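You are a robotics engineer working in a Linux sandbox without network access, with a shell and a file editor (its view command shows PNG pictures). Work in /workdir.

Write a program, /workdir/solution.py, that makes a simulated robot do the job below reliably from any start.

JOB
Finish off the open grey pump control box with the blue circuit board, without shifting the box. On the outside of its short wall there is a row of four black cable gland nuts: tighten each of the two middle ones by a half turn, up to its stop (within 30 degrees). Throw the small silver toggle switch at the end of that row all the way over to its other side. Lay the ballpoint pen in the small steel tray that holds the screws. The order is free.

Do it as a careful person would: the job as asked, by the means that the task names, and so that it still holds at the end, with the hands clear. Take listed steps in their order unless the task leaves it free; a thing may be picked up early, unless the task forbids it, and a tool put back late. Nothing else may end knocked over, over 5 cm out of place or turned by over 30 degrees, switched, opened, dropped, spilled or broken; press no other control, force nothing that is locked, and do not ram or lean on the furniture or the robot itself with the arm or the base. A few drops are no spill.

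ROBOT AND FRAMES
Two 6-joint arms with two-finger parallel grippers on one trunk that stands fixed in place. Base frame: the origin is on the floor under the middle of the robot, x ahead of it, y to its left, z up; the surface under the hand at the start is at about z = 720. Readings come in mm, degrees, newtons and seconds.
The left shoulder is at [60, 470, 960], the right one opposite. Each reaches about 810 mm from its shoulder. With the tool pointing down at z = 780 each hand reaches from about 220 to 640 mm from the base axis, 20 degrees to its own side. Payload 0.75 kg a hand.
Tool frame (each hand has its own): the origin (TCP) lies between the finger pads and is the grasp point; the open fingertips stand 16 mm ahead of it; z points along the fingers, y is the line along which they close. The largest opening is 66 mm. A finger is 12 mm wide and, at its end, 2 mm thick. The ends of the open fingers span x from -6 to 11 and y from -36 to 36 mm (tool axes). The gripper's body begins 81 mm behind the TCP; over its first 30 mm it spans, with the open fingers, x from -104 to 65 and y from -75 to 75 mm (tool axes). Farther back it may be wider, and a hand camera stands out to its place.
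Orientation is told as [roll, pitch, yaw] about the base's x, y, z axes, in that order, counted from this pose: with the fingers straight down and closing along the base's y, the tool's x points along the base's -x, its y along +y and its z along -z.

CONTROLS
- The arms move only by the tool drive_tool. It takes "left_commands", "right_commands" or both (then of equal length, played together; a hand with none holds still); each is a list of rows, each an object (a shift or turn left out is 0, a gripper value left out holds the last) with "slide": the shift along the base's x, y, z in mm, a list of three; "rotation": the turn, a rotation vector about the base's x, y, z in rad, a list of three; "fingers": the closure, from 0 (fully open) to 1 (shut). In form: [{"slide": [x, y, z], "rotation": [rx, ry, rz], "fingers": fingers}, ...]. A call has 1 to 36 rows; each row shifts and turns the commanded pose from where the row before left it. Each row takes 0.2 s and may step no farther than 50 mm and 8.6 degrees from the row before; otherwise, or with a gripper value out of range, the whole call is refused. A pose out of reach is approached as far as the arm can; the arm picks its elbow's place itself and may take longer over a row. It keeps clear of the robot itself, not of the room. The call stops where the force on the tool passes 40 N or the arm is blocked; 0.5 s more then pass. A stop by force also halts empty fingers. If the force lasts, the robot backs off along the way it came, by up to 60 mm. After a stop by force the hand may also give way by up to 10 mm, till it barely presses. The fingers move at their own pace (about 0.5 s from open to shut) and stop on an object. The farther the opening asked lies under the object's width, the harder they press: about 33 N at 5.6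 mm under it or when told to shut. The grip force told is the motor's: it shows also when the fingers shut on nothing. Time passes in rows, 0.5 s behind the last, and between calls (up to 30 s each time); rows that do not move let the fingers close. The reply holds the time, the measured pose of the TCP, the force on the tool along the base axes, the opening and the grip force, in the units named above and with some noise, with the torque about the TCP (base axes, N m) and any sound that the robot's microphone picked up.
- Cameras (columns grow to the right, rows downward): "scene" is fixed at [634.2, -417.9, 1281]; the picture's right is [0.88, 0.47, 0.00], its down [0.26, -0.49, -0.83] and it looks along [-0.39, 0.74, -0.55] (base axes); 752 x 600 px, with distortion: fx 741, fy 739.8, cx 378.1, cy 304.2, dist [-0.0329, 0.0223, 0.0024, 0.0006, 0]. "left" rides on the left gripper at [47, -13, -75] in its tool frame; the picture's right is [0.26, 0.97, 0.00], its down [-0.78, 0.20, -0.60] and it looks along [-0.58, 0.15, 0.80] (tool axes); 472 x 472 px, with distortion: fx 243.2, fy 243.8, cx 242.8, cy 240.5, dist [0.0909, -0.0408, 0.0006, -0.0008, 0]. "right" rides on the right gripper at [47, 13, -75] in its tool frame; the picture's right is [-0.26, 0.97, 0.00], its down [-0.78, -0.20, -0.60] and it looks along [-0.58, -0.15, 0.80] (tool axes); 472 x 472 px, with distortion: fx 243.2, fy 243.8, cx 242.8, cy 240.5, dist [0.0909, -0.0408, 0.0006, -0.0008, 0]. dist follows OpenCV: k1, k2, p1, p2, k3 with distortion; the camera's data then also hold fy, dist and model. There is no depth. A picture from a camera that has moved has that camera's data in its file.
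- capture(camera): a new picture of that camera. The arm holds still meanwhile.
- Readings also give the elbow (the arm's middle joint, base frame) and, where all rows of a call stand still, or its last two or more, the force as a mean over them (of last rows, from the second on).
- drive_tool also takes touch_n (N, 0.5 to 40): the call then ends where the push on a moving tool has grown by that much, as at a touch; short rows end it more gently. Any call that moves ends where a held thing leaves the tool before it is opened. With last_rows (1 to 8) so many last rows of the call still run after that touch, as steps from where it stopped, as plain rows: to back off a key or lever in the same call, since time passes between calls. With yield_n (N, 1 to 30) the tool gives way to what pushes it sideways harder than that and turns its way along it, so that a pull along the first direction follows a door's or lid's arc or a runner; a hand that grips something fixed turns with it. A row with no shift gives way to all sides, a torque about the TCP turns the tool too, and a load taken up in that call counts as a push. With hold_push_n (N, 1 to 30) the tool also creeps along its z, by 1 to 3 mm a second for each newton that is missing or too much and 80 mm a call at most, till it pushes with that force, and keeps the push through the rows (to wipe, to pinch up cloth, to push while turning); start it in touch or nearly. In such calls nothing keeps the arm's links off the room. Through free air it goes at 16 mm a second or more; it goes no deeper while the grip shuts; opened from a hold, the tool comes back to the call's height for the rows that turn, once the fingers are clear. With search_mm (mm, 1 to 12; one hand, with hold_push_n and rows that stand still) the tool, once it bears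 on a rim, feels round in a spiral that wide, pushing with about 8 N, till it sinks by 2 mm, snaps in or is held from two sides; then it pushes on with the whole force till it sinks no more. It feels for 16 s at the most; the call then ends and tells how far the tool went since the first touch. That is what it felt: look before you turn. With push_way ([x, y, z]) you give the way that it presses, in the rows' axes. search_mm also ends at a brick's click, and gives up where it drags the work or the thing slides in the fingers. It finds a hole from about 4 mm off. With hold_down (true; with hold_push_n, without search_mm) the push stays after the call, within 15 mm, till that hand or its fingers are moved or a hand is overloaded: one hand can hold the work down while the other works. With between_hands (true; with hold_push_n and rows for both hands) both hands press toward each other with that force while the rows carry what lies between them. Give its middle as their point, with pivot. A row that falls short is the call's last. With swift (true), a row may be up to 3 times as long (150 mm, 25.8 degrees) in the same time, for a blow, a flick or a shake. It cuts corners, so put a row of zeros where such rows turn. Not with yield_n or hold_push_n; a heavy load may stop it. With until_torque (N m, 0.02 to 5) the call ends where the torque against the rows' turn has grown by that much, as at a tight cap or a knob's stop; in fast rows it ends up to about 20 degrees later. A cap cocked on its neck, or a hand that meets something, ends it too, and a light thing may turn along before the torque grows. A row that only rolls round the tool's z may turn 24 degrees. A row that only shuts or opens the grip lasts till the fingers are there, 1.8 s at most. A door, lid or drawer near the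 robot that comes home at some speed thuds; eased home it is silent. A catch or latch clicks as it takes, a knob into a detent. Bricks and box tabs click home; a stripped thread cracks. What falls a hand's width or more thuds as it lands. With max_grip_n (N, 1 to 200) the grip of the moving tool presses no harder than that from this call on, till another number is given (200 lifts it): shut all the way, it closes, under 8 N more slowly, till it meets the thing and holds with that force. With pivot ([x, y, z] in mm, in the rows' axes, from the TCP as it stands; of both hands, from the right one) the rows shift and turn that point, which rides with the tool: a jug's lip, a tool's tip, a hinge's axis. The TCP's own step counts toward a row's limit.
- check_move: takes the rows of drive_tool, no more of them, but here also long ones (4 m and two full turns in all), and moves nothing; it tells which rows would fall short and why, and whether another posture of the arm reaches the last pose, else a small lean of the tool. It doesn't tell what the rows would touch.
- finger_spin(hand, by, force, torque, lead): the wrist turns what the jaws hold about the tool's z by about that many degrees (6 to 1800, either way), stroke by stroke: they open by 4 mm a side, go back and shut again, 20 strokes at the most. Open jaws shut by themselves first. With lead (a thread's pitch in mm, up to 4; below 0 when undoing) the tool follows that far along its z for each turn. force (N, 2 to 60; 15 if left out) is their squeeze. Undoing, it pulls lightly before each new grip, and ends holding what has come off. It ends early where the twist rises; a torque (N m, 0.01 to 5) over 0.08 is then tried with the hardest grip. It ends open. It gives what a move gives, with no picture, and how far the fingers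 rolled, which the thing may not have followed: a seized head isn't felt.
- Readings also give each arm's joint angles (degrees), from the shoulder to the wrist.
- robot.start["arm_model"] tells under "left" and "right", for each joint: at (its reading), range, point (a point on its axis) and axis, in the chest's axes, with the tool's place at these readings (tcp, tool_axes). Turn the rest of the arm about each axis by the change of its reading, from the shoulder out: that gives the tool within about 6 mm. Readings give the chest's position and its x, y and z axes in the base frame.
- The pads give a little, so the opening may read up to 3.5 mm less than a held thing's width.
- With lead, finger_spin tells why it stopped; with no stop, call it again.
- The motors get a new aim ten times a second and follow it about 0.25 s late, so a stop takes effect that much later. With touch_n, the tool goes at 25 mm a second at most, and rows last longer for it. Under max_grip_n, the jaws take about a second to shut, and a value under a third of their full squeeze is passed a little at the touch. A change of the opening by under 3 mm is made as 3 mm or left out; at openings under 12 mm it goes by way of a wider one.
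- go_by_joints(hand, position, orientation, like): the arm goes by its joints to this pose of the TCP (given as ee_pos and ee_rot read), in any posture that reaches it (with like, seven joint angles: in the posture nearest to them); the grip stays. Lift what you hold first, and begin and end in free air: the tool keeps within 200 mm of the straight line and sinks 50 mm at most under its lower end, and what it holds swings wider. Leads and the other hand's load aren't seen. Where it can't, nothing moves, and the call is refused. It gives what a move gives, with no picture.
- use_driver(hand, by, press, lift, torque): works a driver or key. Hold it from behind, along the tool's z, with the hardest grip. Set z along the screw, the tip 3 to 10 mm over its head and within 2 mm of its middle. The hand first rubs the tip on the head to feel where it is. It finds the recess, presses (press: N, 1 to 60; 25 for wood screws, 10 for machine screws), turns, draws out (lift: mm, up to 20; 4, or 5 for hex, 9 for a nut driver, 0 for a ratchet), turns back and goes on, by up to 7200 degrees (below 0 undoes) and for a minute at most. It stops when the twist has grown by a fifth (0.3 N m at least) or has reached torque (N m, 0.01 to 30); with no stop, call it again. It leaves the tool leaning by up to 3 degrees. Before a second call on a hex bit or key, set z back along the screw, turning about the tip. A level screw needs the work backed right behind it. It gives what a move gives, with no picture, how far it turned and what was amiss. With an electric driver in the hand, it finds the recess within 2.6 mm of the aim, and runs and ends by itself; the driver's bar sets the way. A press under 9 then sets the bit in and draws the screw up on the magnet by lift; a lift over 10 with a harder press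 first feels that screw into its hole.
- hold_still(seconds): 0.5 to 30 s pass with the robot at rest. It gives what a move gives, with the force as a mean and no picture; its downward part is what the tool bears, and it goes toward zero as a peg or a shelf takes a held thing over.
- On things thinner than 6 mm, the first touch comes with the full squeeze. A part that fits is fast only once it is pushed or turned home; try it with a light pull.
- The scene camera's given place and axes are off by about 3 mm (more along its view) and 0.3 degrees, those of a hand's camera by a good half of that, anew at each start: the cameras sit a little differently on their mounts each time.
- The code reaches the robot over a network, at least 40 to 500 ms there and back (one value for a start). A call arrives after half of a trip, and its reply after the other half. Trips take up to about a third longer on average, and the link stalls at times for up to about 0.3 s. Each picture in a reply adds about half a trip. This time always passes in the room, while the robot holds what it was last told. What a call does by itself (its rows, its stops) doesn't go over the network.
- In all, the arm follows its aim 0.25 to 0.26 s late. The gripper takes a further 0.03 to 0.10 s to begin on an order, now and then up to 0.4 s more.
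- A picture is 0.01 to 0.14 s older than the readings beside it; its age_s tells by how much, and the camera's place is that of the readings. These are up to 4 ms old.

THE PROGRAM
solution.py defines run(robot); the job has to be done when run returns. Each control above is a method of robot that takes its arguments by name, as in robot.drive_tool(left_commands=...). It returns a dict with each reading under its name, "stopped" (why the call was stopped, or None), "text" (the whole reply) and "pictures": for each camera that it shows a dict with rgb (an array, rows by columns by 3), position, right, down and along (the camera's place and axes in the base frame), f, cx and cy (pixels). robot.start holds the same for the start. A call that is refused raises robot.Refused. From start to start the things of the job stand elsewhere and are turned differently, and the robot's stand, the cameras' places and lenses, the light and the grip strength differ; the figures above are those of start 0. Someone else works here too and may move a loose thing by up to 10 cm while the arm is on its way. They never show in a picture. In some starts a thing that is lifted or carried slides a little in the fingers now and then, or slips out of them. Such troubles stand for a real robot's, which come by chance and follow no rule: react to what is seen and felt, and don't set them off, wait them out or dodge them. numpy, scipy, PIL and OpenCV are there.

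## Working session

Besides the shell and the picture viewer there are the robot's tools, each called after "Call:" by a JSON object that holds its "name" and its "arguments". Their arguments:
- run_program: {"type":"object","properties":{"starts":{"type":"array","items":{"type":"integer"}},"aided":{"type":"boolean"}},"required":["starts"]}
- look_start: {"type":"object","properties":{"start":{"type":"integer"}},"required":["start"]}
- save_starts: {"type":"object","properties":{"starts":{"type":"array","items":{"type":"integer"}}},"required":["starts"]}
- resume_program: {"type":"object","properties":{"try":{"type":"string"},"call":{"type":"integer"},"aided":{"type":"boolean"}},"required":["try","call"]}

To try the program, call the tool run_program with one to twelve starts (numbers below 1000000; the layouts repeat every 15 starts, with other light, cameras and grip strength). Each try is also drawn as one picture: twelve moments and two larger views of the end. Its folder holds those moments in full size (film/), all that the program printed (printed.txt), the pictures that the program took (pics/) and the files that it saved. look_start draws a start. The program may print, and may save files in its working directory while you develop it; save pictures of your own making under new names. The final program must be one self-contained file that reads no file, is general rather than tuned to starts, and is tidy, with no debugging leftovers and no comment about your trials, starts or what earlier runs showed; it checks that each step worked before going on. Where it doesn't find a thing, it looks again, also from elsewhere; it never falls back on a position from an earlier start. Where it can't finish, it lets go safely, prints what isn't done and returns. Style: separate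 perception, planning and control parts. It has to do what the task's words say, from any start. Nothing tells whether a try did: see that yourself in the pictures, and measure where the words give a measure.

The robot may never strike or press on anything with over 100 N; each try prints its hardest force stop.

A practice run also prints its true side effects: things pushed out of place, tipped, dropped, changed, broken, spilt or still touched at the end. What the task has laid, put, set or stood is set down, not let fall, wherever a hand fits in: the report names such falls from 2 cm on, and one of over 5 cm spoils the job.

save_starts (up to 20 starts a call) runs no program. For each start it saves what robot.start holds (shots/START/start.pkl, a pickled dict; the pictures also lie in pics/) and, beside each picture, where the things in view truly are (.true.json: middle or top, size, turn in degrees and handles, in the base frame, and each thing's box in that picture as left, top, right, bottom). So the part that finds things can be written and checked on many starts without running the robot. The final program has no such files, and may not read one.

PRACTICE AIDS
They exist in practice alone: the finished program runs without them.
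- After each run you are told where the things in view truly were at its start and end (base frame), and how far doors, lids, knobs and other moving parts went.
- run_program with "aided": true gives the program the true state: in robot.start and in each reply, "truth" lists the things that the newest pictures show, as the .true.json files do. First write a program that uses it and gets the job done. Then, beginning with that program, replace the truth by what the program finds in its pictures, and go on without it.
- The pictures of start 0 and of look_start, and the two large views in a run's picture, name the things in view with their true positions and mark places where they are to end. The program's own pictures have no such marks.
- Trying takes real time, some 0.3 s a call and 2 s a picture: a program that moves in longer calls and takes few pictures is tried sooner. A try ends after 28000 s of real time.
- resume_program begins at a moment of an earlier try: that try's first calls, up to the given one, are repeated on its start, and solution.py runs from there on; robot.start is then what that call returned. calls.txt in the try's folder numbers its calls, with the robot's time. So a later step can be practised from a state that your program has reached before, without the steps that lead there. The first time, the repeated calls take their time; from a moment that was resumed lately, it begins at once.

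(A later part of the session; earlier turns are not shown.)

Call:
{"name": "run_program", "arguments": {"starts": [73,100,101,102,103,104,105,106,107,108,109,110], "aided": true}}

```text
start 73: the program ran to its end; ended at 805 s after 287 calls; force stops 0; side effects: none; picture: runs/025_start73/film.png
truly, at the start (base frame, mm): ballpoint pen middle [227.0, -241.0, 724.0], turned -59.0 degrees; screw tray middle [361.0, 92.0, 728.0], turned 126.0 degrees; pump gland nut middle [542.0, -93.0, 767.0], turned to 0.0 degrees (shut 0.0, open 180.0); solar gland nut middle [552.0, -58.0, 767.0], turned to 0.0 degrees (shut 0.0, open 180.0); mode switch middle [556.0, -15.0, 784.0], turned to -25.0 degrees (shut -25.0, open 25.0); sensor gland nut middle [539.0, -124.0, 767.0], turned to 0.0 degrees (shut 0.0, open 180.0); minus array plug middle [501.0, -180.0, 729.0], turned 171.0 degrees; battery gland nut middle [559.0, -34.0, 767.0], turned to 0.0 degrees (shut 0.0, open 180.0); knurled cover screw middle [332.0, 75.0, 728.0], turned 175.0 degrees; TANK terminal screw middle [608.0, -141.0, 766.0], turned to 0.0 degrees (shut 0.0, open 360.0); COM2 terminal screw middle [610.0, -132.0, 766.0], turned to 0.0 degrees (shut 0.0, open 360.0); knurled cover screw middle [351.0, 89.0, 728.0], turned 175.0 degrees; COM1 terminal screw middle [612.0, -123.0, 766.0], turned to 0.0 degrees (shut 0.0, open 360.0); knurled cover screw middle [369.0, 102.0, 728.0], turned 175.0 degrees; WELL terminal screw middle [614.0, -113.0, 766.0], turned to 0.0 degrees (shut 0.0, open 360.0); W terminal screw middle [616.0, -98.0, 766.0], turned to 0.0 degrees (shut 0.0, open 360.0)
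truly, at the end (base frame, mm): ballpoint pen middle [223.0, -243.0, 724.0], turned -60.0 degrees; screw tray middle [361.0, 92.0, 728.0], turned 126.0 degrees; pump gland nut middle [542.0, -92.0, 767.0], turned to 180.0 degrees (shut 0.0, open 180.0); solar gland nut middle [552.0, -58.0, 767.0], turned to 180.0 degrees (shut 0.0, open 180.0); mode switch middle [556.0, -15.0, 772.0], turned to 25.0 degrees (shut -25.0, open 25.0); plus array plug middle [468.0, -421.0, 729.0], turned 0.0 degrees; P- fork lug middle [463.0, 525.0, 724.0], turned -5.0 degrees; W fork lug middle [498.0, 255.0, 724.0], turned -33.0 degrees; V fork lug middle [530.0, 255.0, 724.0], turned -27.0 degrees; black array lead middle [467.0, 182.0, 723.0]; minus array plug middle [501.0, -180.0, 729.0], turned 171.0 degrees; U fork lug middle [562.0, 255.0, 724.0], turned -22.0 degrees; knurled cover screw middle [388.0, 116.0, 728.0], turned 175.0 degrees
truly, parts that move: pump gland nut turns from 0 (shut) to 180 (open) degrees: 0 at the start, 0 to 180 on the way, 180 at the end; solar gland nut turns from 0 (shut) to 180 (open) degrees: 0 at the start, 0 to 180 on the way, 180 at the end; mode switch turns from -25 (shut) to 25 (open) degrees: -25 at the start, -25 to 25 on the way, 25 at the end; sensor gland nut turns from 0 (shut) to 180 (open) degrees: 0 at the start, 0 to 0 on the way, 0 at the end; battery gland nut turns from 0 (shut) to 180 (open) degrees: 0 at the start, 0 to 0 on the way, 0 at the end; TANK terminal screw turns from 0 (shut) to 360 (open) degrees: 0 at the start, 0 to 0 on the way, -0 at the end; COM2 terminal screw turns from 0 (shut) to 360 (open) degrees: 0 at the start, 0 to 0 on the way, -0 at the end; COM1 terminal screw turns from 0 (shut) to 360 (open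) degrees: 0 at the start, 0 to 0 on the way, -0 at the end
Not done: lay the pen in the tray: it is not between the fingers.

start 100: the program ran to its end; ended at 409 s after 183 calls; force stops 0; side effects: none; picture: runs/025_start100/film.png
truly, at the start (base frame, mm): ballpoint pen middle [351.0, -136.0, 724.0], turned 103.0 degrees; screw tray middle [418.0, 122.0, 728.0], turned 1.0 degrees; pump gland nut middle [592.0, 58.0, 767.0], turned to 0.0 degrees (shut 0.0, open 180.0); solar gland nut middle [602.0, 92.0, 767.0], turned to 0.0 degrees (shut 0.0, open 180.0); mode switch middle [606.0, 135.0, 784.0], turned to -25.0 degrees (shut -25.0, open 25.0); knurled cover screw middle [421.0, 155.0, 728.0], turned 50.0 degrees; knurled cover screw middle [421.0, 132.0, 728.0], turned 50.0 degrees; knurled cover screw middle [422.0, 109.0, 728.0], turned 50.0 degrees; black array lead middle [517.0, 332.0, 723.0]; knurled cover screw middle [422.0, 86.0, 728.0], turned 50.0 degrees; battery gland nut middle [609.0, 116.0, 767.0], turned to 0.0 degrees (shut 0.0, open 180.0); W fork lug middle [548.0, 405.0, 724.0], turned -33.0 degrees; V fork lug middle [580.0, 405.0, 724.0], turned -27.0 degrees; sensor gland nut middle [589.0, 26.0, 767.0], turned to 0.0 degrees (shut 0.0, open 180.0); U fork lug middle [612.0, 405.0, 724.0], turned -22.0 degrees; minus array plug middle [551.0, -30.0, 729.0], turned 171.0 degrees
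truly, at the end (base frame, mm): ballpoint pen middle [405.0, 140.0, 735.0], turned 78.0 degrees; screw tray middle [418.0, 122.0, 728.0], turned 1.0 degrees; pump gland nut middle [592.0, 57.0, 767.0], turned to 180.0 degrees (shut 0.0, open 180.0); solar gland nut middle [602.0, 92.0, 767.0], turned to 180.0 degrees (shut 0.0, open 180.0); mode switch middle [606.0, 135.0, 772.0], turned to 25.0 degrees (shut -25.0, open 25.0); black array lead middle [517.0, 332.0, 723.0]; plus array plug middle [519.0, -271.0, 729.0], turned 0.0 degrees; red array lead middle [540.0, -543.0, 723.0]; V fork lug middle [580.0, 405.0, 724.0], turned -27.0 degrees; P+ fork lug middle [575.0, -405.0, 724.0], turned 114.0 degrees; knurled cover screw middle [421.0, 155.0, 728.0], turned 50.0 degrees; U fork lug middle [612.0, 405.0, 724.0], turned -22.0 degrees
truly, parts that move: pump gland nut turns from 0 (shut) to 180 (open) degrees: 0 at the start, 0 to 180 on the way, 180 at the end; solar gland nut turns from 0 (shut) to 180 (open) degrees: 0 at the start, 0 to 180 on the way, 180 at the end; mode switch turns from -25 (shut) to 25 (open) degrees: -25 at the start, -25 to 25 on the way, 25 at the end; battery gland nut turns from 0 (shut) to 180 (open) degrees: 0 at the start, 0 to 0 on the way, 0 at the end; sensor gland nut turns from 0 (shut) to 180 (open) degrees: 0 at the start, 0 to 0 on the way, 0 at the end; speed knob turns from 0 (shut) to 270 (open) degrees: 0 at the start, 0 to 0 on the way, 0 at the end; timer knob turns from 0 (shut) to 270 (open) degrees: 0 at the start, 0 to 0 on the way, 0 at the end; W terminal screw turns from 0 (shut) to 360 (open) degrees: 0 at the start, 0 to 0 on the way, 0 at the end

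start 101: the program ran to its end; ended at 410 s after 172 calls; force stops 0; side effects: none; picture: runs/025_start101/film.png
truly, at the start (base frame, mm): ballpoint pen middle [284.0, -137.0, 724.0], turned -65.0 degrees; screw tray middle [247.0, 62.0, 728.0], turned 113.0 degrees; pump gland nut middle [542.0, 7.0, 767.0], turned to 0.0 degrees (shut 0.0, open 180.0); solar gland nut middle [552.0, 42.0, 767.0], turned to 0.0 degrees (shut 0.0, open 180.0); mode switch middle [556.0, 85.0, 784.0], turned to -25.0 degrees (shut -25.0, open 25.0); knurled cover screw middle [279.0, 79.0, 728.0], turned 161.0 degrees; knurled cover screw middle [257.0, 70.0, 728.0], turned 161.0 degrees; knurled cover screw middle [236.0, 61.0, 728.0], turned 161.0 degrees; knurled cover screw middle [215.0, 52.0, 728.0], turned 161.0 degrees; minus array plug middle [501.0, -80.0, 729.0], turned 171.0 degrees; sensor gland nut middle [539.0, -24.0, 767.0], turned to 0.0 degrees (shut 0.0, open 180.0); plus array plug middle [468.0, -321.0, 729.0], turned 0.0 degrees; TANK terminal screw middle [608.0, -41.0, 766.0], turned to 0.0 degrees (shut 0.0, open 360.0); COM2 terminal screw middle [610.0, -32.0, 766.0], turned to 0.0 degrees (shut 0.0, open 360.0); COM1 terminal screw middle [612.0, -23.0, 766.0], turned to 0.0 degrees (shut 0.0, open 360.0); battery gland nut middle [559.0, 66.0, 767.0], turned to 0.0 degrees (shut 0.0, open 180.0)
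truly, at the end (base frame, mm): ballpoint pen middle [267.0, 62.0, 735.0], turned 37.0 degrees; screw tray middle [247.0, 62.0, 728.0], turned 113.0 degrees; pump gland nut middle [542.0, 8.0, 767.0], turned to 180.0 degrees (shut 0.0, open 180.0); solar gland nut middle [552.0, 42.0, 767.0], turned to 180.0 degrees (shut 0.0, open 180.0); mode switch middle [556.0, 85.0, 772.0], turned to 25.0 degrees (shut -25.0, open 25.0); plus array plug middle [468.0, -321.0, 729.0], turned 0.0 degrees; W fork lug middle [498.0, 355.0, 724.0], turned -33.0 degrees; black array lead middle [467.0, 282.0, 723.0]; P+ fork lug middle [525.0, -455.0, 724.0], turned 114.0 degrees; red array lead middle [490.0, -593.0, 723.0]; terminal screwdriver middle [596.0, -487.0, 732.0], turned 2.0 degrees
truly, parts that move: pump gland nut turns from 0 (shut) to 180 (open) degrees: 0 at the start, 0 to 180 on the way, 180 at the end; solar gland nut turns from 0 (shut) to 180 (open) degrees: 0 at the start, 0 to 180 on the way, 180 at the end; mode switch turns from -25 (shut) to 25 (open) degrees: -25 at the start, -25 to 25 on the way, 25 at the end; sensor gland nut turns from 0 (shut) to 180 (open) degrees: 0 at the start, 0 to 0 on the way, 0 at the end; TANK terminal screw turns from 0 (shut) to 360 (open) degrees: 0 at the start, 0 to 0 on the way, 0 at the end; COM2 terminal screw turns from 0 (shut) to 360 (open) degrees: 0 at the start, 0 to 0 on the way, 0 at the end; COM1 terminal screw turns from 0 (shut) to 360 (open) degrees: 0 at the start, 0 to 0 on the way, 0 at the end; battery gland nut turns from 0 (shut) to 180 (open) degrees: 0 at the start, 0 to 0 on the way, 0 at the end

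start 102: the program ran to its end; ended at 437 s after 182 calls; force stops 0; side effects: none; picture: runs/025_start102/film.png
truly, at the start (base frame, mm): ballpoint pen middle [356.0, -64.0, 724.0], turned 74.0 degrees; screw tray middle [350.0, 91.0, 728.0], turned 61.0 degrees; pump gland nut middle [592.0, 57.0, 767.0], turned to 0.0 degrees (shut 0.0, open 180.0); solar gland nut middle [602.0, 92.0, 767.0], turned to 0.0 degrees (shut 0.0, open 180.0); mode switch middle [606.0, 135.0, 784.0], turned to -25.0 degrees (shut -25.0, open 25.0); black array lead middle [517.0, 332.0, 723.0]; W fork lug middle [548.0, 405.0, 724.0], turned -33.0 degrees; V fork lug middle [580.0, 405.0, 724.0], turned -27.0 degrees; U fork lug middle [612.0, 405.0, 724.0], turned -22.0 degrees; knurled cover screw middle [323.0, 110.0, 728.0], turned 109.0 degrees; knurled cover screw middle [343.0, 99.0, 728.0], turned 109.0 degrees; knurled cover screw middle [363.0, 88.0, 728.0], turned 109.0 degrees; knurled cover screw middle [383.0, 77.0, 728.0], turned 109.0 degrees; battery gland nut middle [609.0, 116.0, 767.0], turned to 0.0 degrees (shut 0.0, open 180.0); B+ terminal screw middle [681.0, 114.0, 766.0], turned to 0.0 degrees (shut 0.0, open 360.0); minus array plug middle [551.0, -30.0, 729.0], turned 171.0 degrees
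truly, at the end (base frame, mm): ballpoint pen middle [363.0, 75.0, 736.0], turned -14.0 degrees; screw tray middle [350.0, 91.0, 728.0], turned 61.0 degrees; pump gland nut middle [593.0, 58.0, 767.0], turned to 180.0 degrees (shut 0.0, open 180.0); solar gland nut middle [603.0, 93.0, 767.0], turned to 180.0 degrees (shut 0.0, open 180.0); mode switch middle [607.0, 136.0, 772.0], turned to 25.0 degrees (shut -25.0, open 25.0); black array lead middle [517.0, 332.0, 723.0]; plus array plug middle [518.0, -271.0, 729.0], turned 0.0 degrees; red array lead middle [540.0, -543.0, 723.0]; P+ fork lug middle [575.0, -405.0, 724.0], turned 114.0 degrees; knurled cover screw middle [323.0, 110.0, 728.0], turned 109.0 degrees
truly, parts that move: pump gland nut turns from 0 (shut) to 180 (open) degrees: 0 at the start, 0 to 180 on the way, 180 at the end; solar gland nut turns from 0 (shut) to 180 (open) degrees: 0 at the start, 0 to 180 on the way, 180 at the end; mode switch turns from -25 (shut) to 25 (open) degrees: -25 at the start, -25 to 25 on the way, 25 at the end; battery gland nut turns from 0 (shut) to 180 (open) degrees: 0 at the start, 0 to 0 on the way, 0 at the end; B+ terminal screw turns from 0 (shut) to 360 (open) degrees: 0 at the start, 0 to 0 on the way, 0 at the end; sensor gland nut turns from 0 (shut) to 180 (open) degrees: 0 at the start, 0 to 0 on the way, 0 at the end; W terminal screw turns from 0 (shut) to 360 (open) degrees: 0 at the start, 0 to 0 on the way, 0 at the end; V terminal screw turns from 0 (shut) to 360 (open) degrees: 0 at the start, 0 to 0 on the way, 0 at the end

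start 103: the program ran to its end; ended at 906 s after 309 calls; force stops 0; side effects: none; picture: runs/025_start103/film.png
truly, at the start (base frame, mm): ballpoint pen middle [227.0, -241.0, 724.0], turned -59.0 degrees; screw tray middle [361.0, 92.0, 728.0], turned 126.0 degrees; pump gland nut middle [542.0, -92.0, 767.0], turned to 0.0 degrees (shut 0.0, open 180.0); solar gland nut middle [552.0, -58.0, 767.0], turned to 0.0 degrees (shut 0.0, open 180.0); mode switch middle [556.0, -15.0, 784.0], turned to -25.0 degrees (shut -25.0, open 25.0); knurled cover screw middle [351.0, 89.0, 728.0], turned 175.0 degrees; knurled cover screw middle [332.0, 75.0, 728.0], turned 175.0 degrees; knurled cover screw middle [369.0, 102.0, 728.0], turned 175.0 degrees; knurled cover screw middle [388.0, 116.0, 728.0], turned 175.0 degrees; minus array plug middle [501.0, -180.0, 729.0], turned 171.0 degrees; sensor gland nut middle [539.0, -124.0, 767.0], turned to 0.0 degrees (shut 0.0, open 180.0); plus array plug middle [469.0, -421.0, 729.0], turned 0.0 degrees; black array lead middle [467.0, 182.0, 723.0]; speed knob middle [642.0, -161.0, 773.0], turned to 0.0 degrees (shut 0.0, open 270.0); battery gland nut middle [559.0, -34.0, 767.0], turned to 0.0 degrees (shut 0.0, open 180.0); timer knob middle [674.0, -167.0, 773.0], turned to 0.0 degrees (shut 0.0, open 270.0)
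truly, at the end (base frame, mm): ballpoint pen middle [227.0, -241.0, 724.0], turned -59.0 degrees; screw tray middle [361.0, 92.0, 728.0], turned 126.0 degrees; pump gland nut middle [543.0, -90.0, 767.0], turned to 180.0 degrees (shut 0.0, open 180.0); solar gland nut middle [553.0, -55.0, 767.0], turned to 180.0 degrees (shut 0.0, open 180.0); mode switch middle [558.0, -12.0, 772.0], turned to 25.0 degrees (shut -25.0, open 25.0); plus array plug middle [469.0, -421.0, 729.0], turned 0.0 degrees; W fork lug middle [498.0, 255.0, 724.0], turned -33.0 degrees; P+ fork lug middle [525.0, -555.0, 724.0], turned 114.0 degrees; V fork lug middle [530.0, 255.0, 724.0], turned -27.0 degrees; black array lead middle [464.0, 186.0, 723.0]; U fork lug middle [562.0, 255.0, 724.0], turned -22.0 degrees; minus array plug middle [501.0, -176.0, 729.0], turned 173.0 degrees; knurled cover screw middle [388.0, 116.0, 728.0], turned 175.0 degrees
truly, parts that move: pump gland nut turns from 0 (shut) to 180 (open) degrees: 0 at the start, 0 to 180 on the way, 180 at the end; solar gland nut turns from 0 (shut) to 180 (open) degrees: 0 at the start, 0 to 180 on the way, 180 at the end; mode switch turns from -25 (shut) to 25 (open) degrees: -25 at the start, -25 to 25 on the way, 25 at the end; sensor gland nut turns from 0 (shut) to 180 (open) degrees: 0 at the start, 0 to 0 on the way, 0 at the end; speed knob turns from 0 (shut) to 270 (open) degrees: 0 at the start, 0 to 0 on the way, 0 at the end; battery gland nut turns from 0 (shut) to 180 (open) degrees: 0 at the start, 0 to 0 on the way, 0 at the end; timer knob turns from 0 (shut) to 270 (open) degrees: 0 at the start, 0 to 0 on the way, 0 at the end; COM1 terminal screw turns from 0 (shut) to 360 (open) degrees: 0 at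 the start, 0 to 0 on the way, 0 at the end
Not done: lay the pen in the tray: it is not between the fingers.

start 104: the program ran to its end; ended at 440 s after 180 calls; force stops 0; side effects: none; picture: runs/025_start104/film.png
truly, at the start (base frame, mm): ballpoint pen middle [252.0, -107.0, 724.0], turned -17.0 degrees; screw tray middle [252.0, 58.0, 728.0], turned -16.0 degrees; pump gland nut middle [542.0, 7.0, 767.0], turned to 0.0 degrees (shut 0.0, open 180.0); solar gland nut middle [552.0, 42.0, 767.0], turned to 0.0 degrees (shut 0.0, open 180.0); mode switch middle [556.0, 85.0, 784.0], turned to -25.0 degrees (shut -25.0, open 25.0); knurled cover screw middle [246.0, 23.0, 728.0], turned 32.0 degrees; knurled cover screw middle [252.0, 45.0, 728.0], turned 32.0 degrees; minus array plug middle [501.0, -80.0, 729.0], turned 171.0 degrees; sensor gland nut middle [539.0, -24.0, 767.0], turned to 0.0 degrees (shut 0.0, open 180.0); knurled cover screw middle [258.0, 67.0, 728.0], turned 32.0 degrees; black array lead middle [467.0, 282.0, 723.0]; knurled cover screw middle [265.0, 89.0, 728.0], turned 32.0 degrees; battery gland nut middle [559.0, 66.0, 767.0], turned to 0.0 degrees (shut 0.0, open 180.0); plus array plug middle [468.0, -321.0, 729.0], turned 0.0 degrees; W fork lug middle [498.0, 355.0, 724.0], turned -33.0 degrees; V fork lug middle [530.0, 355.0, 724.0], turned -27.0 degrees
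truly, at the end (base frame, mm): ballpoint pen middle [232.0, 45.0, 735.0], turned -94.0 degrees; screw tray middle [252.0, 58.0, 728.0], turned -16.0 degrees; pump gland nut middle [543.0, 10.0, 767.0], turned to 180.0 degrees (shut 0.0, open 180.0); solar gland nut middle [553.0, 44.0, 767.0], turned to 180.0 degrees (shut 0.0, open 180.0); mode switch middle [558.0, 87.0, 772.0], turned to 25.0 degrees (shut -25.0, open 25.0); plus array plug middle [468.0, -321.0, 729.0], turned 0.0 degrees; W fork lug middle [498.0, 355.0, 724.0], turned -33.0 degrees; black array lead middle [467.0, 282.0, 723.0]; V fork lug middle [530.0, 355.0, 724.0], turned -27.0 degrees; P+ fork lug middle [525.0, -455.0, 724.0], turned 114.0 degrees; P- fork lug middle [463.0, 625.0, 724.0], turned -5.0 degrees; U fork lug middle [562.0, 355.0, 724.0], turned -22.0 degrees; red array lead middle [490.0, -593.0, 723.0]
truly, parts that move: pump gland nut turns from 0 (shut) to 180 (open) degrees: 0 at the start, 0 to 180 on the way, 180 at the end; solar gland nut turns from 0 (shut) to 180 (open) degrees: 0 at the start, 0 to 180 on the way, 180 at the end; mode switch turns from -25 (shut) to 25 (open) degrees: -25 at the start, -25 to 25 on the way, 25 at the end; sensor gland nut turns from 0 (shut) to 180 (open) degrees: 0 at the start, 0 to 0 on the way, 0 at the end; battery gland nut turns from 0 (shut) to 180 (open) degrees: 0 at the start, 0 to 0 on the way, 0 at the end; speed knob turns from 0 (shut) to 270 (open) degrees: 0 at the start, 0 to 0 on the way, 0 at the end; timer knob turns from 0 (shut) to 270 (open) degrees: 0 at the start, 0 to 0 on the way, 0 at the end; COM1 terminal screw turns from 0 (shut) to 360 (open) degrees: 0 at the start, 0 to 0 on the way, 0 at the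 end

start 105: the program ran to its end; ended at 411 s after 173 calls; force stops 0; side effects: none; picture: runs/025_start105/film.png
truly, at the start (base frame, mm): ballpoint pen middle [414.0, 47.0, 724.0], turned 154.0 degrees; screw tray middle [382.0, 266.0, 728.0], turned 27.0 degrees; pump gland nut middle [592.0, 58.0, 767.0], turned to 0.0 degrees (shut 0.0, open 180.0); solar gland nut middle [602.0, 92.0, 767.0], turned to 0.0 degrees (shut 0.0, open 180.0); mode switch middle [606.0, 135.0, 784.0], turned to -25.0 degrees (shut -25.0, open 25.0); knurled cover screw middle [370.0, 297.0, 728.0], turned 76.0 degrees; knurled cover screw middle [380.0, 277.0, 728.0], turned 76.0 degrees; knurled cover screw middle [391.0, 256.0, 728.0], turned 76.0 degrees; knurled cover screw middle [401.0, 236.0, 728.0], turned 76.0 degrees; black array lead middle [517.0, 332.0, 723.0]; minus array plug middle [551.0, -30.0, 729.0], turned 171.0 degrees; sensor gland nut middle [589.0, 26.0, 767.0], turned to 0.0 degrees (shut 0.0, open 180.0); W fork lug middle [548.0, 405.0, 724.0], turned -33.0 degrees; V fork lug middle [580.0, 405.0, 724.0], turned -27.0 degrees; battery gland nut middle [609.0, 116.0, 767.0], turned to 0.0 degrees (shut 0.0, open 180.0); U fork lug middle [612.0, 405.0, 724.0], turned -22.0 degrees
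truly, at the end (base frame, mm): ballpoint pen middle [382.0, 242.0, 735.0], turned -48.0 degrees; screw tray middle [384.0, 265.0, 728.0], turned 28.0 degrees; pump gland nut middle [592.0, 58.0, 767.0], turned to 180.0 degrees (shut 0.0, open 180.0); solar gland nut middle [602.0, 93.0, 767.0], turned to 180.0 degrees (shut 0.0, open 180.0); mode switch middle [606.0, 136.0, 772.0], turned to 25.0 degrees (shut -25.0, open 25.0); knurled cover screw middle [372.0, 296.0, 728.0], turned 76.0 degrees; knurled cover screw middle [382.0, 275.0, 728.0], turned 76.0 degrees; knurled cover screw middle [393.0, 255.0, 728.0], turned 76.0 degrees; knurled cover screw middle [403.0, 235.0, 728.0], turned 76.0 degrees; black array lead middle [517.0, 332.0, 723.0]; W fork lug middle [548.0, 405.0, 724.0], turned -33.0 degrees; plus array plug middle [519.0, -271.0, 729.0], turned 0.0 degrees; V fork lug middle [580.0, 405.0, 724.0], turned -27.0 degrees; red array lead middle [540.0, -543.0, 723.0]; P+ fork lug middle [575.0, -405.0, 724.0], turned 114.0 degrees; U fork lug middle [612.0, 405.0, 724.0], turned -22.0 degrees
truly, parts that move: pump gland nut turns from 0 (shut) to 180 (open) degrees: 0 at the start, 0 to 180 on the way, 180 at the end; solar gland nut turns from 0 (shut) to 180 (open) degrees: 0 at the start, 0 to 180 on the way, 180 at the end; mode switch turns from -25 (shut) to 25 (open) degrees: -25 at the start, -25 to 25 on the way, 25 at the end; sensor gland nut turns from 0 (shut) to 180 (open) degrees: 0 at the start, 0 to 0 on the way, 0 at the end; battery gland nut turns from 0 (shut) to 180 (open) degrees: 0 at the start, 0 to 0 on the way, 0 at the end; V terminal screw turns from 0 (shut) to 360 (open) degrees: 0 at the start, 0 to 0 on the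 way, 0 at the end; W terminal screw turns from 0 (shut) to 360 (open) degrees: 0 at the start, 0 to 0 on the way, 0 at the end; U terminal screw turns from 0 (shut) to 360 (open) degrees: 0 at the start, 0 to 0 on the way, 0 at the end

start 106: the program ran to its end; ended at 483 s after 182 calls; force stops 0; side effects: none; picture: runs/025_start106/film.png
truly, at the start (base frame, mm): ballpoint pen middle [379.0, -136.0, 724.0], turned 147.0 degrees; screw tray middle [338.0, 103.0, 728.0], turned 121.0 degrees; pump gland nut middle [542.0, 8.0, 767.0], turned to 0.0 degrees (shut 0.0, open 180.0); solar gland nut middle [552.0, 42.0, 767.0], turned to 0.0 degrees (shut 0.0, open 180.0); mode switch middle [556.0, 85.0, 784.0], turned to -25.0 degrees (shut -25.0, open 25.0); black array lead middle [467.0, 282.0, 723.0]; W fork lug middle [498.0, 355.0, 724.0], turned -33.0 degrees; V fork lug middle [530.0, 355.0, 724.0], turned -27.0 degrees; U fork lug middle [562.0, 355.0, 724.0], turned -22.0 degrees; sensor gland nut middle [539.0, -24.0, 767.0], turned to 0.0 degrees (shut 0.0, open 180.0); minus array plug middle [501.0, -80.0, 729.0], turned 171.0 degrees; knurled cover screw middle [367.0, 124.0, 728.0], turned 169.0 degrees; knurled cover screw middle [308.0, 89.0, 728.0], turned 169.0 degrees; knurled cover screw middle [327.0, 101.0, 728.0], turned 169.0 degrees; battery gland nut middle [559.0, 66.0, 767.0], turned to 0.0 degrees (shut 0.0, open 180.0); knurled cover screw middle [347.0, 113.0, 728.0], turned 169.0 degrees
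truly, at the end (base frame, mm): ballpoint pen middle [362.0, 106.0, 736.0], turned 46.0 degrees; screw tray middle [338.0, 103.0, 728.0], turned 121.0 degrees; pump gland nut middle [542.0, 8.0, 767.0], turned to 180.0 degrees (shut 0.0, open 180.0); solar gland nut middle [552.0, 42.0, 767.0], turned to 180.0 degrees (shut 0.0, open 180.0); mode switch middle [556.0, 85.0, 772.0], turned to 25.0 degrees (shut -25.0, open 25.0); plus array plug middle [469.0, -321.0, 729.0], turned 0.0 degrees; W fork lug middle [498.0, 355.0, 724.0], turned -33.0 degrees; black array lead middle [467.0, 282.0, 723.0]; P+ fork lug middle [525.0, -455.0, 724.0], turned 114.0 degrees; V fork lug middle [530.0, 355.0, 724.0], turned -27.0 degrees; red array lead middle [490.0, -593.0, 723.0]; U fork lug middle [562.0, 355.0, 724.0], turned -22.0 degrees; knurled cover screw middle [367.0, 124.0, 728.0], turned 169.0 degrees; knurled cover screw middle [347.0, 113.0, 728.0], turned 169.0 degrees; knurled cover screw middle [327.0, 101.0, 728.0], turned 169.0 degrees
truly, parts that move: pump gland nut turns from 0 (shut) to 180 (open) degrees: 0 at the start, 0 to 180 on the way, 180 at the end; solar gland nut turns from 0 (shut) to 180 (open) degrees: 0 at the start, 0 to 180 on the way, 180 at the end; mode switch turns from -25 (shut) to 25 (open) degrees: -25 at the start, -25 to 25 on the way, 25 at the end; sensor gland nut turns from 0 (shut) to 180 (open) degrees: 0 at the start, 0 to 0 on the way, 0 at the end; battery gland nut turns from 0 (shut) to 180 (open) degrees: 0 at the start, 0 to 0 on the way, 0 at the end; speed knob turns from 0 (shut) to 270 (open) degrees: 0 at the start, 0 to 0 on the way, 0 at the end; timer knob turns from 0 (shut) to 270 (open) degrees: 0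 at the start, 0 to 0 on the way, 0 at the end; W terminal screw turns from 0 (shut) to 360 (open) degrees: 0 at the start, 0 to 0 on the way, 0 at the end

start 107: the program ran to its end; ended at 452 s after 179 calls; force stops 0; side effects: none; picture: runs/025_start107/film.png
truly, at the start (base frame, mm): ballpoint pen middle [327.0, 12.0, 724.0], turned -173.0 degrees; screw tray middle [354.0, 229.0, 728.0], turned -28.0 degrees; pump gland nut middle [542.0, 58.0, 767.0], turned to 0.0 degrees (shut 0.0, open 180.0); solar gland nut middle [552.0, 92.0, 767.0], turned to 0.0 degrees (shut 0.0, open 180.0); mode switch middle [556.0, 135.0, 784.0], turned to -25.0 degrees (shut -25.0, open 25.0); sensor gland nut middle [539.0, 26.0, 767.0], turned to 0.0 degrees (shut 0.0, open 180.0); minus array plug middle [501.0, -30.0, 729.0], turned 171.0 degrees; knurled cover screw middle [341.0, 196.0, 728.0], turned 21.0 degrees; battery gland nut middle [559.0, 116.0, 767.0], turned to 0.0 degrees (shut 0.0, open 180.0); knurled cover screw middle [351.0, 216.0, 728.0], turned 21.0 degrees; knurled cover screw middle [362.0, 237.0, 728.0], turned 21.0 degrees; knurled cover screw middle [373.0, 257.0, 728.0], turned 21.0 degrees; speed knob middle [642.0, -11.0, 773.0], turned to 0.0 degrees (shut 0.0, open 270.0); plus array plug middle [469.0, -271.0, 729.0], turned 0.0 degrees; black array lead middle [467.0, 332.0, 723.0]; timer knob middle [674.0, -17.0, 773.0], turned to 0.0 degrees (shut 0.0, open 270.0)
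truly, at the end (base frame, mm): ballpoint pen middle [333.0, 220.0, 735.0], turned -104.0 degrees; screw tray middle [354.0, 229.0, 728.0], turned -28.0 degrees; pump gland nut middle [542.0, 58.0, 767.0], turned to 180.0 degrees (shut 0.0, open 180.0); solar gland nut middle [552.0, 92.0, 767.0], turned to 180.0 degrees (shut 0.0, open 180.0); mode switch middle [556.0, 135.0, 772.0], turned to 25.0 degrees (shut -25.0, open 25.0); knurled cover screw middle [373.0, 257.0, 728.0], turned 21.0 degrees; black array lead middle [467.0, 332.0, 723.0]; knurled cover screw middle [362.0, 236.0, 728.0], turned 21.0 degrees; W fork lug middle [498.0, 405.0, 724.0], turned -33.0 degrees; knurled cover screw middle [351.0, 216.0, 728.0], turned 21.0 degrees; plus array plug middle [469.0, -271.0, 729.0], turned 0.0 degrees; knurled cover screw middle [341.0, 196.0, 728.0], turned 21.0 degrees; V fork lug middle [530.0, 405.0, 724.0], turned -27.0 degrees; red array lead middle [490.0, -543.0, 723.0]; P+ fork lug middle [525.0, -405.0, 724.0], turned 114.0 degrees; U fork lug middle [562.0, 405.0, 724.0], turned -22.0 degrees
truly, parts that move: pump gland nut turns from 0 (shut) to 180 (open) degrees: 0 at the start, 0 to 180 on the way, 180 at the end; solar gland nut turns from 0 (shut) to 180 (open) degrees: 0 at the start, 0 to 180 on the way, 180 at the end; mode switch turns from -25 (shut) to 25 (open) degrees: -25 at the start, -25 to 25 on the way, 25 at the end; sensor gland nut turns from 0 (shut) to 180 (open) degrees: 0 at the start, 0 to 0 on the way, 0 at the end; battery gland nut turns from 0 (shut) to 180 (open) degrees: 0 at the start, 0 to 0 on the way, 0 at the end; speed knob turns from 0 (shut) to 270 (open) degrees: 0 at the start, 0 to 0 on the way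, 0 at the end; timer knob turns from 0 (shut) to 270 (open) degrees: 0 at the start, 0 to 0 on the way, 0 at the end; W terminal screw turns from 0 (shut) to 360 (open) degrees: 0 at the start, 0 to 0 on the way, -0 at the end

start 108: the program ran to its end; ended at 461 s after 177 calls; force stops 0; side effects: none; picture: runs/025_start108/film.png
truly, at the start (base frame, mm): ballpoint pen middle [269.0, -157.0, 724.0], turned -24.0 degrees; screw tray middle [264.0, 174.0, 728.0], turned -150.0 degrees; pump gland nut middle [542.0, 58.0, 767.0], turned to 0.0 degrees (shut 0.0, open 180.0); solar gland nut middle [552.0, 92.0, 767.0], turned to 0.0 degrees (shut 0.0, open 180.0); mode switch middle [556.0, 135.0, 784.0], turned to -25.0 degrees (shut -25.0, open 25.0); minus array plug middle [501.0, -30.0, 729.0], turned 171.0 degrees; black array lead middle [467.0, 332.0, 723.0]; sensor gland nut middle [539.0, 26.0, 767.0], turned to 0.0 degrees (shut 0.0, open 180.0); knurled cover screw middle [243.0, 203.0, 728.0], turned -102.0 degrees; knurled cover screw middle [255.0, 183.0, 728.0], turned -102.0 degrees; knurled cover screw middle [266.0, 163.0, 728.0], turned -102.0 degrees; knurled cover screw middle [277.0, 143.0, 728.0], turned -102.0 degrees; plus array plug middle [469.0, -271.0, 729.0], turned 0.0 degrees; W fork lug middle [498.0, 405.0, 724.0], turned -33.0 degrees; battery gland nut middle [559.0, 116.0, 767.0], turned to 0.0 degrees (shut 0.0, open 180.0); TANK terminal screw middle [608.0, 9.0, 766.0], turned to 0.0 degrees (shut 0.0, open 360.0)
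truly, at the end (base frame, mm): ballpoint pen middle [287.0, 175.0, 739.0], turned -71.0 degrees; screw tray middle [264.0, 174.0, 728.0], turned -150.0 degrees; pump gland nut middle [542.0, 58.0, 767.0], turned to 180.0 degrees (shut 0.0, open 180.0); solar gland nut middle [552.0, 93.0, 767.0], turned to 180.0 degrees (shut 0.0, open 180.0); mode switch middle [556.0, 136.0, 772.0], turned to 25.0 degrees (shut -25.0, open 25.0); black array lead middle [467.0, 332.0, 723.0]; W fork lug middle [498.0, 405.0, 724.0], turned -33.0 degrees; plus array plug middle [469.0, -271.0, 729.0], turned 0.0 degrees; V fork lug middle [530.0, 405.0, 724.0], turned -27.0 degrees; red array lead middle [490.0, -543.0, 723.0]; knurled cover screw middle [243.0, 203.0, 728.0], turned -102.0 degrees; P+ fork lug middle [525.0, -405.0, 724.0], turned 114.0 degrees; knurled cover screw middle [255.0, 183.0, 728.0], turned -102.0 degrees; U fork lug middle [562.0, 405.0, 724.0], turned -22.0 degrees; knurled cover screw middle [266.0, 163.0, 728.0], turned -102.0 degrees; knurled cover screw middle [278.0, 143.0, 728.0], turned -102.0 degrees
truly, parts that move: pump gland nut turns from 0 (shut) to 180 (open) degrees: 0 at the start, 0 to 180 on the way, 180 at the end; solar gland nut turns from 0 (shut) to 180 (open) degrees: 0 at the start, 0 to 180 on the way, 180 at the end; mode switch turns from -25 (shut) to 25 (open) degrees: -25 at the start, -25 to 25 on the way, 25 at the end; sensor gland nut turns from 0 (shut) to 180 (open) degrees: 0 at the start, 0 to 0 on the way, 0 at the end; battery gland nut turns from 0 (shut) to 180 (open) degrees: 0 at the start, 0 to 0 on the way, 0 at the end; TANK terminal screw turns from 0 (shut) to 360 (open) degrees: 0 at the start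, 0 to 0 on the way, 0 at the end; W terminal screw turns from 0 (shut) to 360 (open) degrees: 0 at the start, 0 to 0 on the way, 0 at the end; V terminal screw turns from 0 (shut) to 360 (open) degrees: 0 at the start, 0 to 0 on the way, 0 at the end

start 109: the program ran to its end; ended at 353 s after 163 calls; force stops 0; side effects: none; picture: runs/025_start109/film.png
truly, at the start (base frame, mm): ballpoint pen middle [565.0, -188.0, 724.0], turned 41.0 degrees; screw tray middle [319.0, 46.0, 728.0], turned -167.0 degrees; pump gland nut middle [590.0, 177.0, 767.0], turned to 0.0 degrees (shut 0.0, open 180.0); solar gland nut middle [572.0, 208.0, 767.0], turned to 0.0 degrees (shut 0.0, open 180.0); mode switch middle [545.0, 241.0, 784.0], turned to -25.0 degrees (shut -25.0, open 25.0); black array lead middle [342.0, 318.0, 723.0]; knurled cover screw middle [323.0, 13.0, 728.0], turned -119.0 degrees; battery gland nut middle [561.0, 230.0, 767.0], turned to 0.0 degrees (shut 0.0, open 180.0); knurled cover screw middle [308.0, 80.0, 728.0], turned -119.0 degrees; knurled cover screw middle [318.0, 35.0, 728.0], turned -119.0 degrees; knurled cover screw middle [313.0, 58.0, 728.0], turned -119.0 degrees; W fork lug middle [313.0, 391.0, 724.0], turned 12.0 degrees; V fork lug middle [336.0, 414.0, 724.0], turned 18.0 degrees; U fork lug middle [358.0, 436.0, 724.0], turned 23.0 degrees; B+ terminal screw middle [613.0, 280.0, 766.0], turned to 0.0 degrees (shut 0.0, open 360.0); sensor gland nut middle [610.0, 153.0, 767.0], turned to 0.0 degrees (shut 0.0, open 180.0)
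truly, at the end (base frame, mm): ballpoint pen middle [326.0, 72.0, 736.0], turned 118.0 degrees; screw tray middle [319.0, 46.0, 728.0], turned -167.0 degrees; pump gland nut middle [590.0, 177.0, 767.0], turned to 180.0 degrees (shut 0.0, open 180.0); solar gland nut middle [572.0, 208.0, 767.0], turned to 180.0 degrees (shut 0.0, open 180.0); mode switch middle [545.0, 242.0, 772.0], turned to 25.0 degrees (shut -25.0, open 25.0); V fork lug middle [336.0, 414.0, 724.0], turned 18.0 degrees; W fork lug middle [313.0, 391.0, 724.0], turned 12.0 degrees; U fork lug middle [358.0, 436.0, 724.0], turned 23.0 degrees; black array lead middle [342.0, 318.0, 723.0]; blue pump wire middle [323.0, 574.0, 723.0]; brown pump wire middle [341.0, 571.0, 723.0]; yellow pump wire middle [306.0, 577.0, 723.0]; battery gland nut middle [561.0, 230.0, 767.0], turned to 0.0 degrees (shut 0.0, open 180.0); B+ terminal screw middle [613.0, 280.0, 766.0], turned to 0.0 degrees (shut 0.0, open 360.0)
truly, parts that move: pump gland nut turns from 0 (shut) to 180 (open) degrees: 0 at the start, 0 to 180 on the way, 180 at the end; solar gland nut turns from 0 (shut) to 180 (open) degrees: 0 at the start, 0 to 180 on the way, 180 at the end; mode switch turns from -25 (shut) to 25 (open) degrees: -25 at the start, -25 to 25 on the way, 25 at the end; battery gland nut turns from 0 (shut) to 180 (open) degrees: 0 at the start, 0 to 0 on the way, 0 at the end; B+ terminal screw turns from 0 (shut) to 360 (open) degrees: 0 at the start, 0 to 0 on the way, 0 at the end; sensor gland nut turns from 0 (shut) to 180 (open) degrees: 0 at the start, 0 to 0 on the way, 0 at the end; COM1 terminal screw turns from 0 (shut) to 360 (open) degrees: 0 at the start, 0 to 0 on the way, 0 at the end; WELL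 terminal screw turns from 0 (shut) to 360 (open) degrees: 0 at the start, 0 to 0 on the way, 0 at the end

start 110: the program ran to its end; ended at 462 s after 184 calls; force stops 0; side effects: none; picture: runs/025_start110/film.png
truly, at the start (base frame, mm): ballpoint pen middle [378.0, -176.0, 724.0], turned 139.0 degrees; screw tray middle [382.0, -39.0, 728.0], turned -20.0 degrees; pump gland nut middle [592.0, 8.0, 767.0], turned to 0.0 degrees (shut 0.0, open 180.0); solar gland nut middle [602.0, 42.0, 767.0], turned to 0.0 degrees (shut 0.0, open 180.0); mode switch middle [606.0, 85.0, 784.0], turned to -25.0 degrees (shut -25.0, open 25.0); knurled cover screw middle [373.0, -74.0, 728.0], turned 28.0 degrees; knurled cover screw middle [381.0, -52.0, 728.0], turned 28.0 degrees; knurled cover screw middle [389.0, -31.0, 728.0], turned 28.0 degrees; knurled cover screw middle [397.0, -9.0, 728.0], turned 28.0 degrees; minus array plug middle [551.0, -80.0, 729.0], turned 171.0 degrees; sensor gland nut middle [589.0, -24.0, 767.0], turned to 0.0 degrees (shut 0.0, open 180.0); black array lead middle [517.0, 282.0, 723.0]; plus array plug middle [519.0, -321.0, 729.0], turned 0.0 degrees; battery gland nut middle [609.0, 66.0, 767.0], turned to 0.0 degrees (shut 0.0, open 180.0); W fork lug middle [548.0, 355.0, 724.0], turned -33.0 degrees; speed knob middle [692.0, -61.0, 773.0], turned to 0.0 degrees (shut 0.0, open 270.0)
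truly, at the end (base frame, mm): ballpoint pen middle [367.0, -51.0, 735.0], turned -95.0 degrees; screw tray middle [382.0, -39.0, 728.0], turned -20.0 degrees; solar gland nut middle [602.0, 43.0, 767.0], turned to 180.0 degrees (shut 0.0, open 180.0); mode switch middle [606.0, 85.0, 772.0], turned to 25.0 degrees (shut -25.0, open 25.0); plus array plug middle [519.0, -321.0, 729.0], turned 0.0 degrees; W fork lug middle [548.0, 355.0, 724.0], turned -33.0 degrees; black array lead middle [517.0, 282.0, 723.0]; P+ fork lug middle [575.0, -455.0, 724.0], turned 114.0 degrees; V fork lug middle [580.0, 355.0, 724.0], turned -27.0 degrees; red array lead middle [540.0, -593.0, 723.0]; P- fork lug middle [513.0, 626.0, 724.0], turned -5.0 degrees
truly, parts that move: pump gland nut turns from 0 (shut) to 180 (open) degrees: 0 at the start, 0 to 180 on the way, 180 at the end; solar gland nut turns from 0 (shut) to 180 (open) degrees: 0 at the start, 0 to 180 on the way, 180 at the end; mode switch turns from -25 (shut) to 25 (open) degrees: -25 at the start, -25 to 25 on the way, 25 at the end; sensor gland nut turns from 0 (shut) to 180 (open) degrees: 0 at the start, 0 to 0 on the way, 0 at the end; battery gland nut turns from 0 (shut) to 180 (open) degrees: 0 at the start, 0 to 0 on the way, 0 at the end; speed knob turns from 0 (shut) to 270 (open) degrees: 0 at the start, 0 to 0 on the way, 0 at the end; timer knob turns from 0 (shut) to 270 (open) degrees: 0 at the start, 0 to 0 on the way, 0 at the end; W terminal screw turns from 0 (shut) to 360 (open) degrees: 0 at the start, 0 to 0 on the way, 0 at the end
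```

```bash
cd /workdir; for s in 73 103; do echo == $s; grep "_pick\|look.* pen " runs/025_start$s/out.txt | sed 's/| 180.0 180.0 25.0//' | head -22 | cut -c1-250; done
```

```text
== 73
look 2 scene pen [ 1.5 0. 0.2 -0. 0. -1. ] sup 0.71 strain 0.0
look 40 right pen [ 0.5 -0.4 2.2 -0.1 0.2 -0.2] sup 0.65 strain 0.9
look 42 right pen [ 3. 1.4 0.9 -0.1 -0.5 -0.8] sup 0.7 strain 1.4
r travel<_pick [ 240.5 -248. 761.6] miss [-2. -1. -2.1] w 31.4 F 6  [0 1 0]
look 43 right pen [-0.8 -0.2 0.1 -0. -0. -0.1] sup 0.64 strain 0.3
r move<_pick [ 230.1 -245. 741.2] miss [-1. -0.7 -0.6] w 25.6 F 2  [0 1 0]
look 44 right pen [-0.2 -0.2 -0.7 -0. -0. 0. ] sup 0.65 strain 0.6
r settle<_pick [ 231.6 -244.2 742.4] miss [-0.1 -0.3 0.7] w 25.6 F 6  [0 1 0]
r move<_pick [ 225.1 -242.9 730.3] miss [ 3. -1.1 6.5] w 23.7 F 19  [0 1 0]
r relax<_pick [ 224.6 -243.3 730.7] miss [-0.5 -0.4 0.4] w 25.3 F 3  [0 1 0]
r grip<_pick [ 224.6 -243.1 731. ] miss [-0.6 -0.2 0.7] w 7.0 F 5  [0 1 0] pen [ 226 -242 724] -59.0 [717.0, 731.0]
r move<_pick [ 223.7 -243.1 742.1] miss [ 1.5 -1.3 -17.1] w 0.0 F 2  [0 1 0] pen [ 226 -242 724] -59.0 [717.0, 731.0] stopped stopped in row 3 (right hand): the held thing left the tool; the commanded pose is now the measured one
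look 49 right pen [ 0.6 0.7 2.7 0.1 0.2 -0.1] sup 0.64 strain 0.3
look 51 right pen [ 0.9 1.3 -0.5 0.2 -0.1 -0.1] sup 0.72 strain 0.1
r travel<_pick [ 238.9 -245.7 761.7] miss [-2.1 -1.2 -2. ] w 25.9 F 4  [0 1 0] pen [ 226 -242 724] -59.0 [717.0, 731.0]
look 52 right pen [-1.1 -0.6 -0.2 -0.1 -0.2 0.1] sup 0.64 strain 0.6
r move<_pick [ 228.8 -243.4 740.1] miss [-1.2 -0.9 -1.6] w 25.9 F 5  [0 1 0] pen [ 226 -242 724] -59.0 [717.0, 731.0]
look 53 right pen [-0.7 -0.3 -0.3 -0.1 -0.2 0.1] sup 0.61 strain 0.8
r settle<_pick [ 230.9 -242.5 742.1] miss [-0.1 -0. 0.3] w 25.9 F 4  [0 1 0] pen [ 226 -242 724] -59.0 [717.0, 731.0]
r move<_pick [ 225.3 -242. 730.5] miss [ 4.1 -1.5 6.8] w 24.3 F 20  [0 1 0] pen [ 226 -242 724] -59.0 [717.0, 731.0]
r relax<_pick [ 224.8 -242.6 730.8] miss [-0.4 -0.6 0.4] w 25.6 F 1  [0 1 0] pen [ 226 -242 724] -59.0 [717.0, 731.0]
r grip<_pick [ 225.4 -242.3 731.1] miss [ 0.1 -0.2 0.6] w 7.0 F 0  [0 1 0] pen [ 226 -242 724] -60.0 [717.0, 731.0]
== 103
look 44 right pen [-4.8 -0.2 0. -0. 0. 6.2] sup 0.29 strain 0.6
look 46 right pen [-2.1 -1.6 -3.1 0.4 -0.2 -1.1] sup 0.45 strain 0.2
look 52 right pen [-17.2 -20.7 2.6 0. -0.8 -5.1] sup 0.72 strain 0.9
look 54 right pen [ 9.5 3.2 3.4 0.3 -0.4 -0.1] sup 0.73 strain 5.3
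r travel<_pick [ 480.2 -147.2 762.9] miss [ 0.3 0.5 -1.5] w 27.4 F 5  [2 3 0]
look 57 right pen [-26.9 0.2 9.1 -0.9 -0.5 0.2] sup 0.82 strain 1.2
look 60 right pen [ 8. -3. 3.1 -0.1 -0.8 -0.7] sup 0.71 strain 2.6
r travel<_pick [ 481.4 -130. 764.1] miss [ 1.2 1.7 -0.1] w 27.0 F 7  [2 3 0]
look 61 right pen [ 0.5 2.8 0.4 -0.2 0.3 0.1] sup 0.75 strain 1.4
r move<_pick [ 484.3 -123.7 741.3] miss [-1.2 0.1 0.4] w 27.0 F 10  [2 3 0]
look 62 right pen [-0.9 -0. -0.1 -0. -0. 0.1] sup 0.78 strain 1.0
r move<_pick [ 493.3 -117.4 730.4] miss [ 5.4 -0.8 8.6] w 24.8 F 7  [2 3 0]
r relax<_pick [ 494.2 -117.2 732. ] miss [0.9 0.2 1.6] w 24.5 F 2  [2 3 0]
r grip<_pick [ 494.9 -117.8 731.8] miss [ 1.7 -0.4 1.5] w 0.0 F 7  [2 3 0]
r move<_pick [ 487.8 -118.2 755.7] miss [ 0. -1.6 -1.5] w 0.0 F 5  [2 3 0]
look 67 right pen [-20.3 -0.1 6.3 -0.6 -0.2 0.2] sup 0.83 strain 0.6
look 70 right pen [11.9 -3.6 4.8 -0. -1.3 -0.6] sup 0.7 strain 5.4
r travel<_pick [ 481. -121.7 764.2] miss [ 1. -0.1 0.1] w 25.9 F 6  [2 3 0]
look 71 right pen [ 0.5 3. 0.5 -0.2 0.2 0.1] sup 0.75 strain 1.6
r move<_pick [ 486.9 -112.4 741.8] miss [1.3 0.9 1. ] w 25.9 F 9  [2 3 0]
look 72 right pen [-0.4 -0.2 -1.3 0. -0.1 -0. ] sup 0.71 strain 1.5
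r settle<_pick [ 485.8 -112.9 740.3] miss [0.2 0.2 0. ] w 25.9 F 9  [2 3 0]
```

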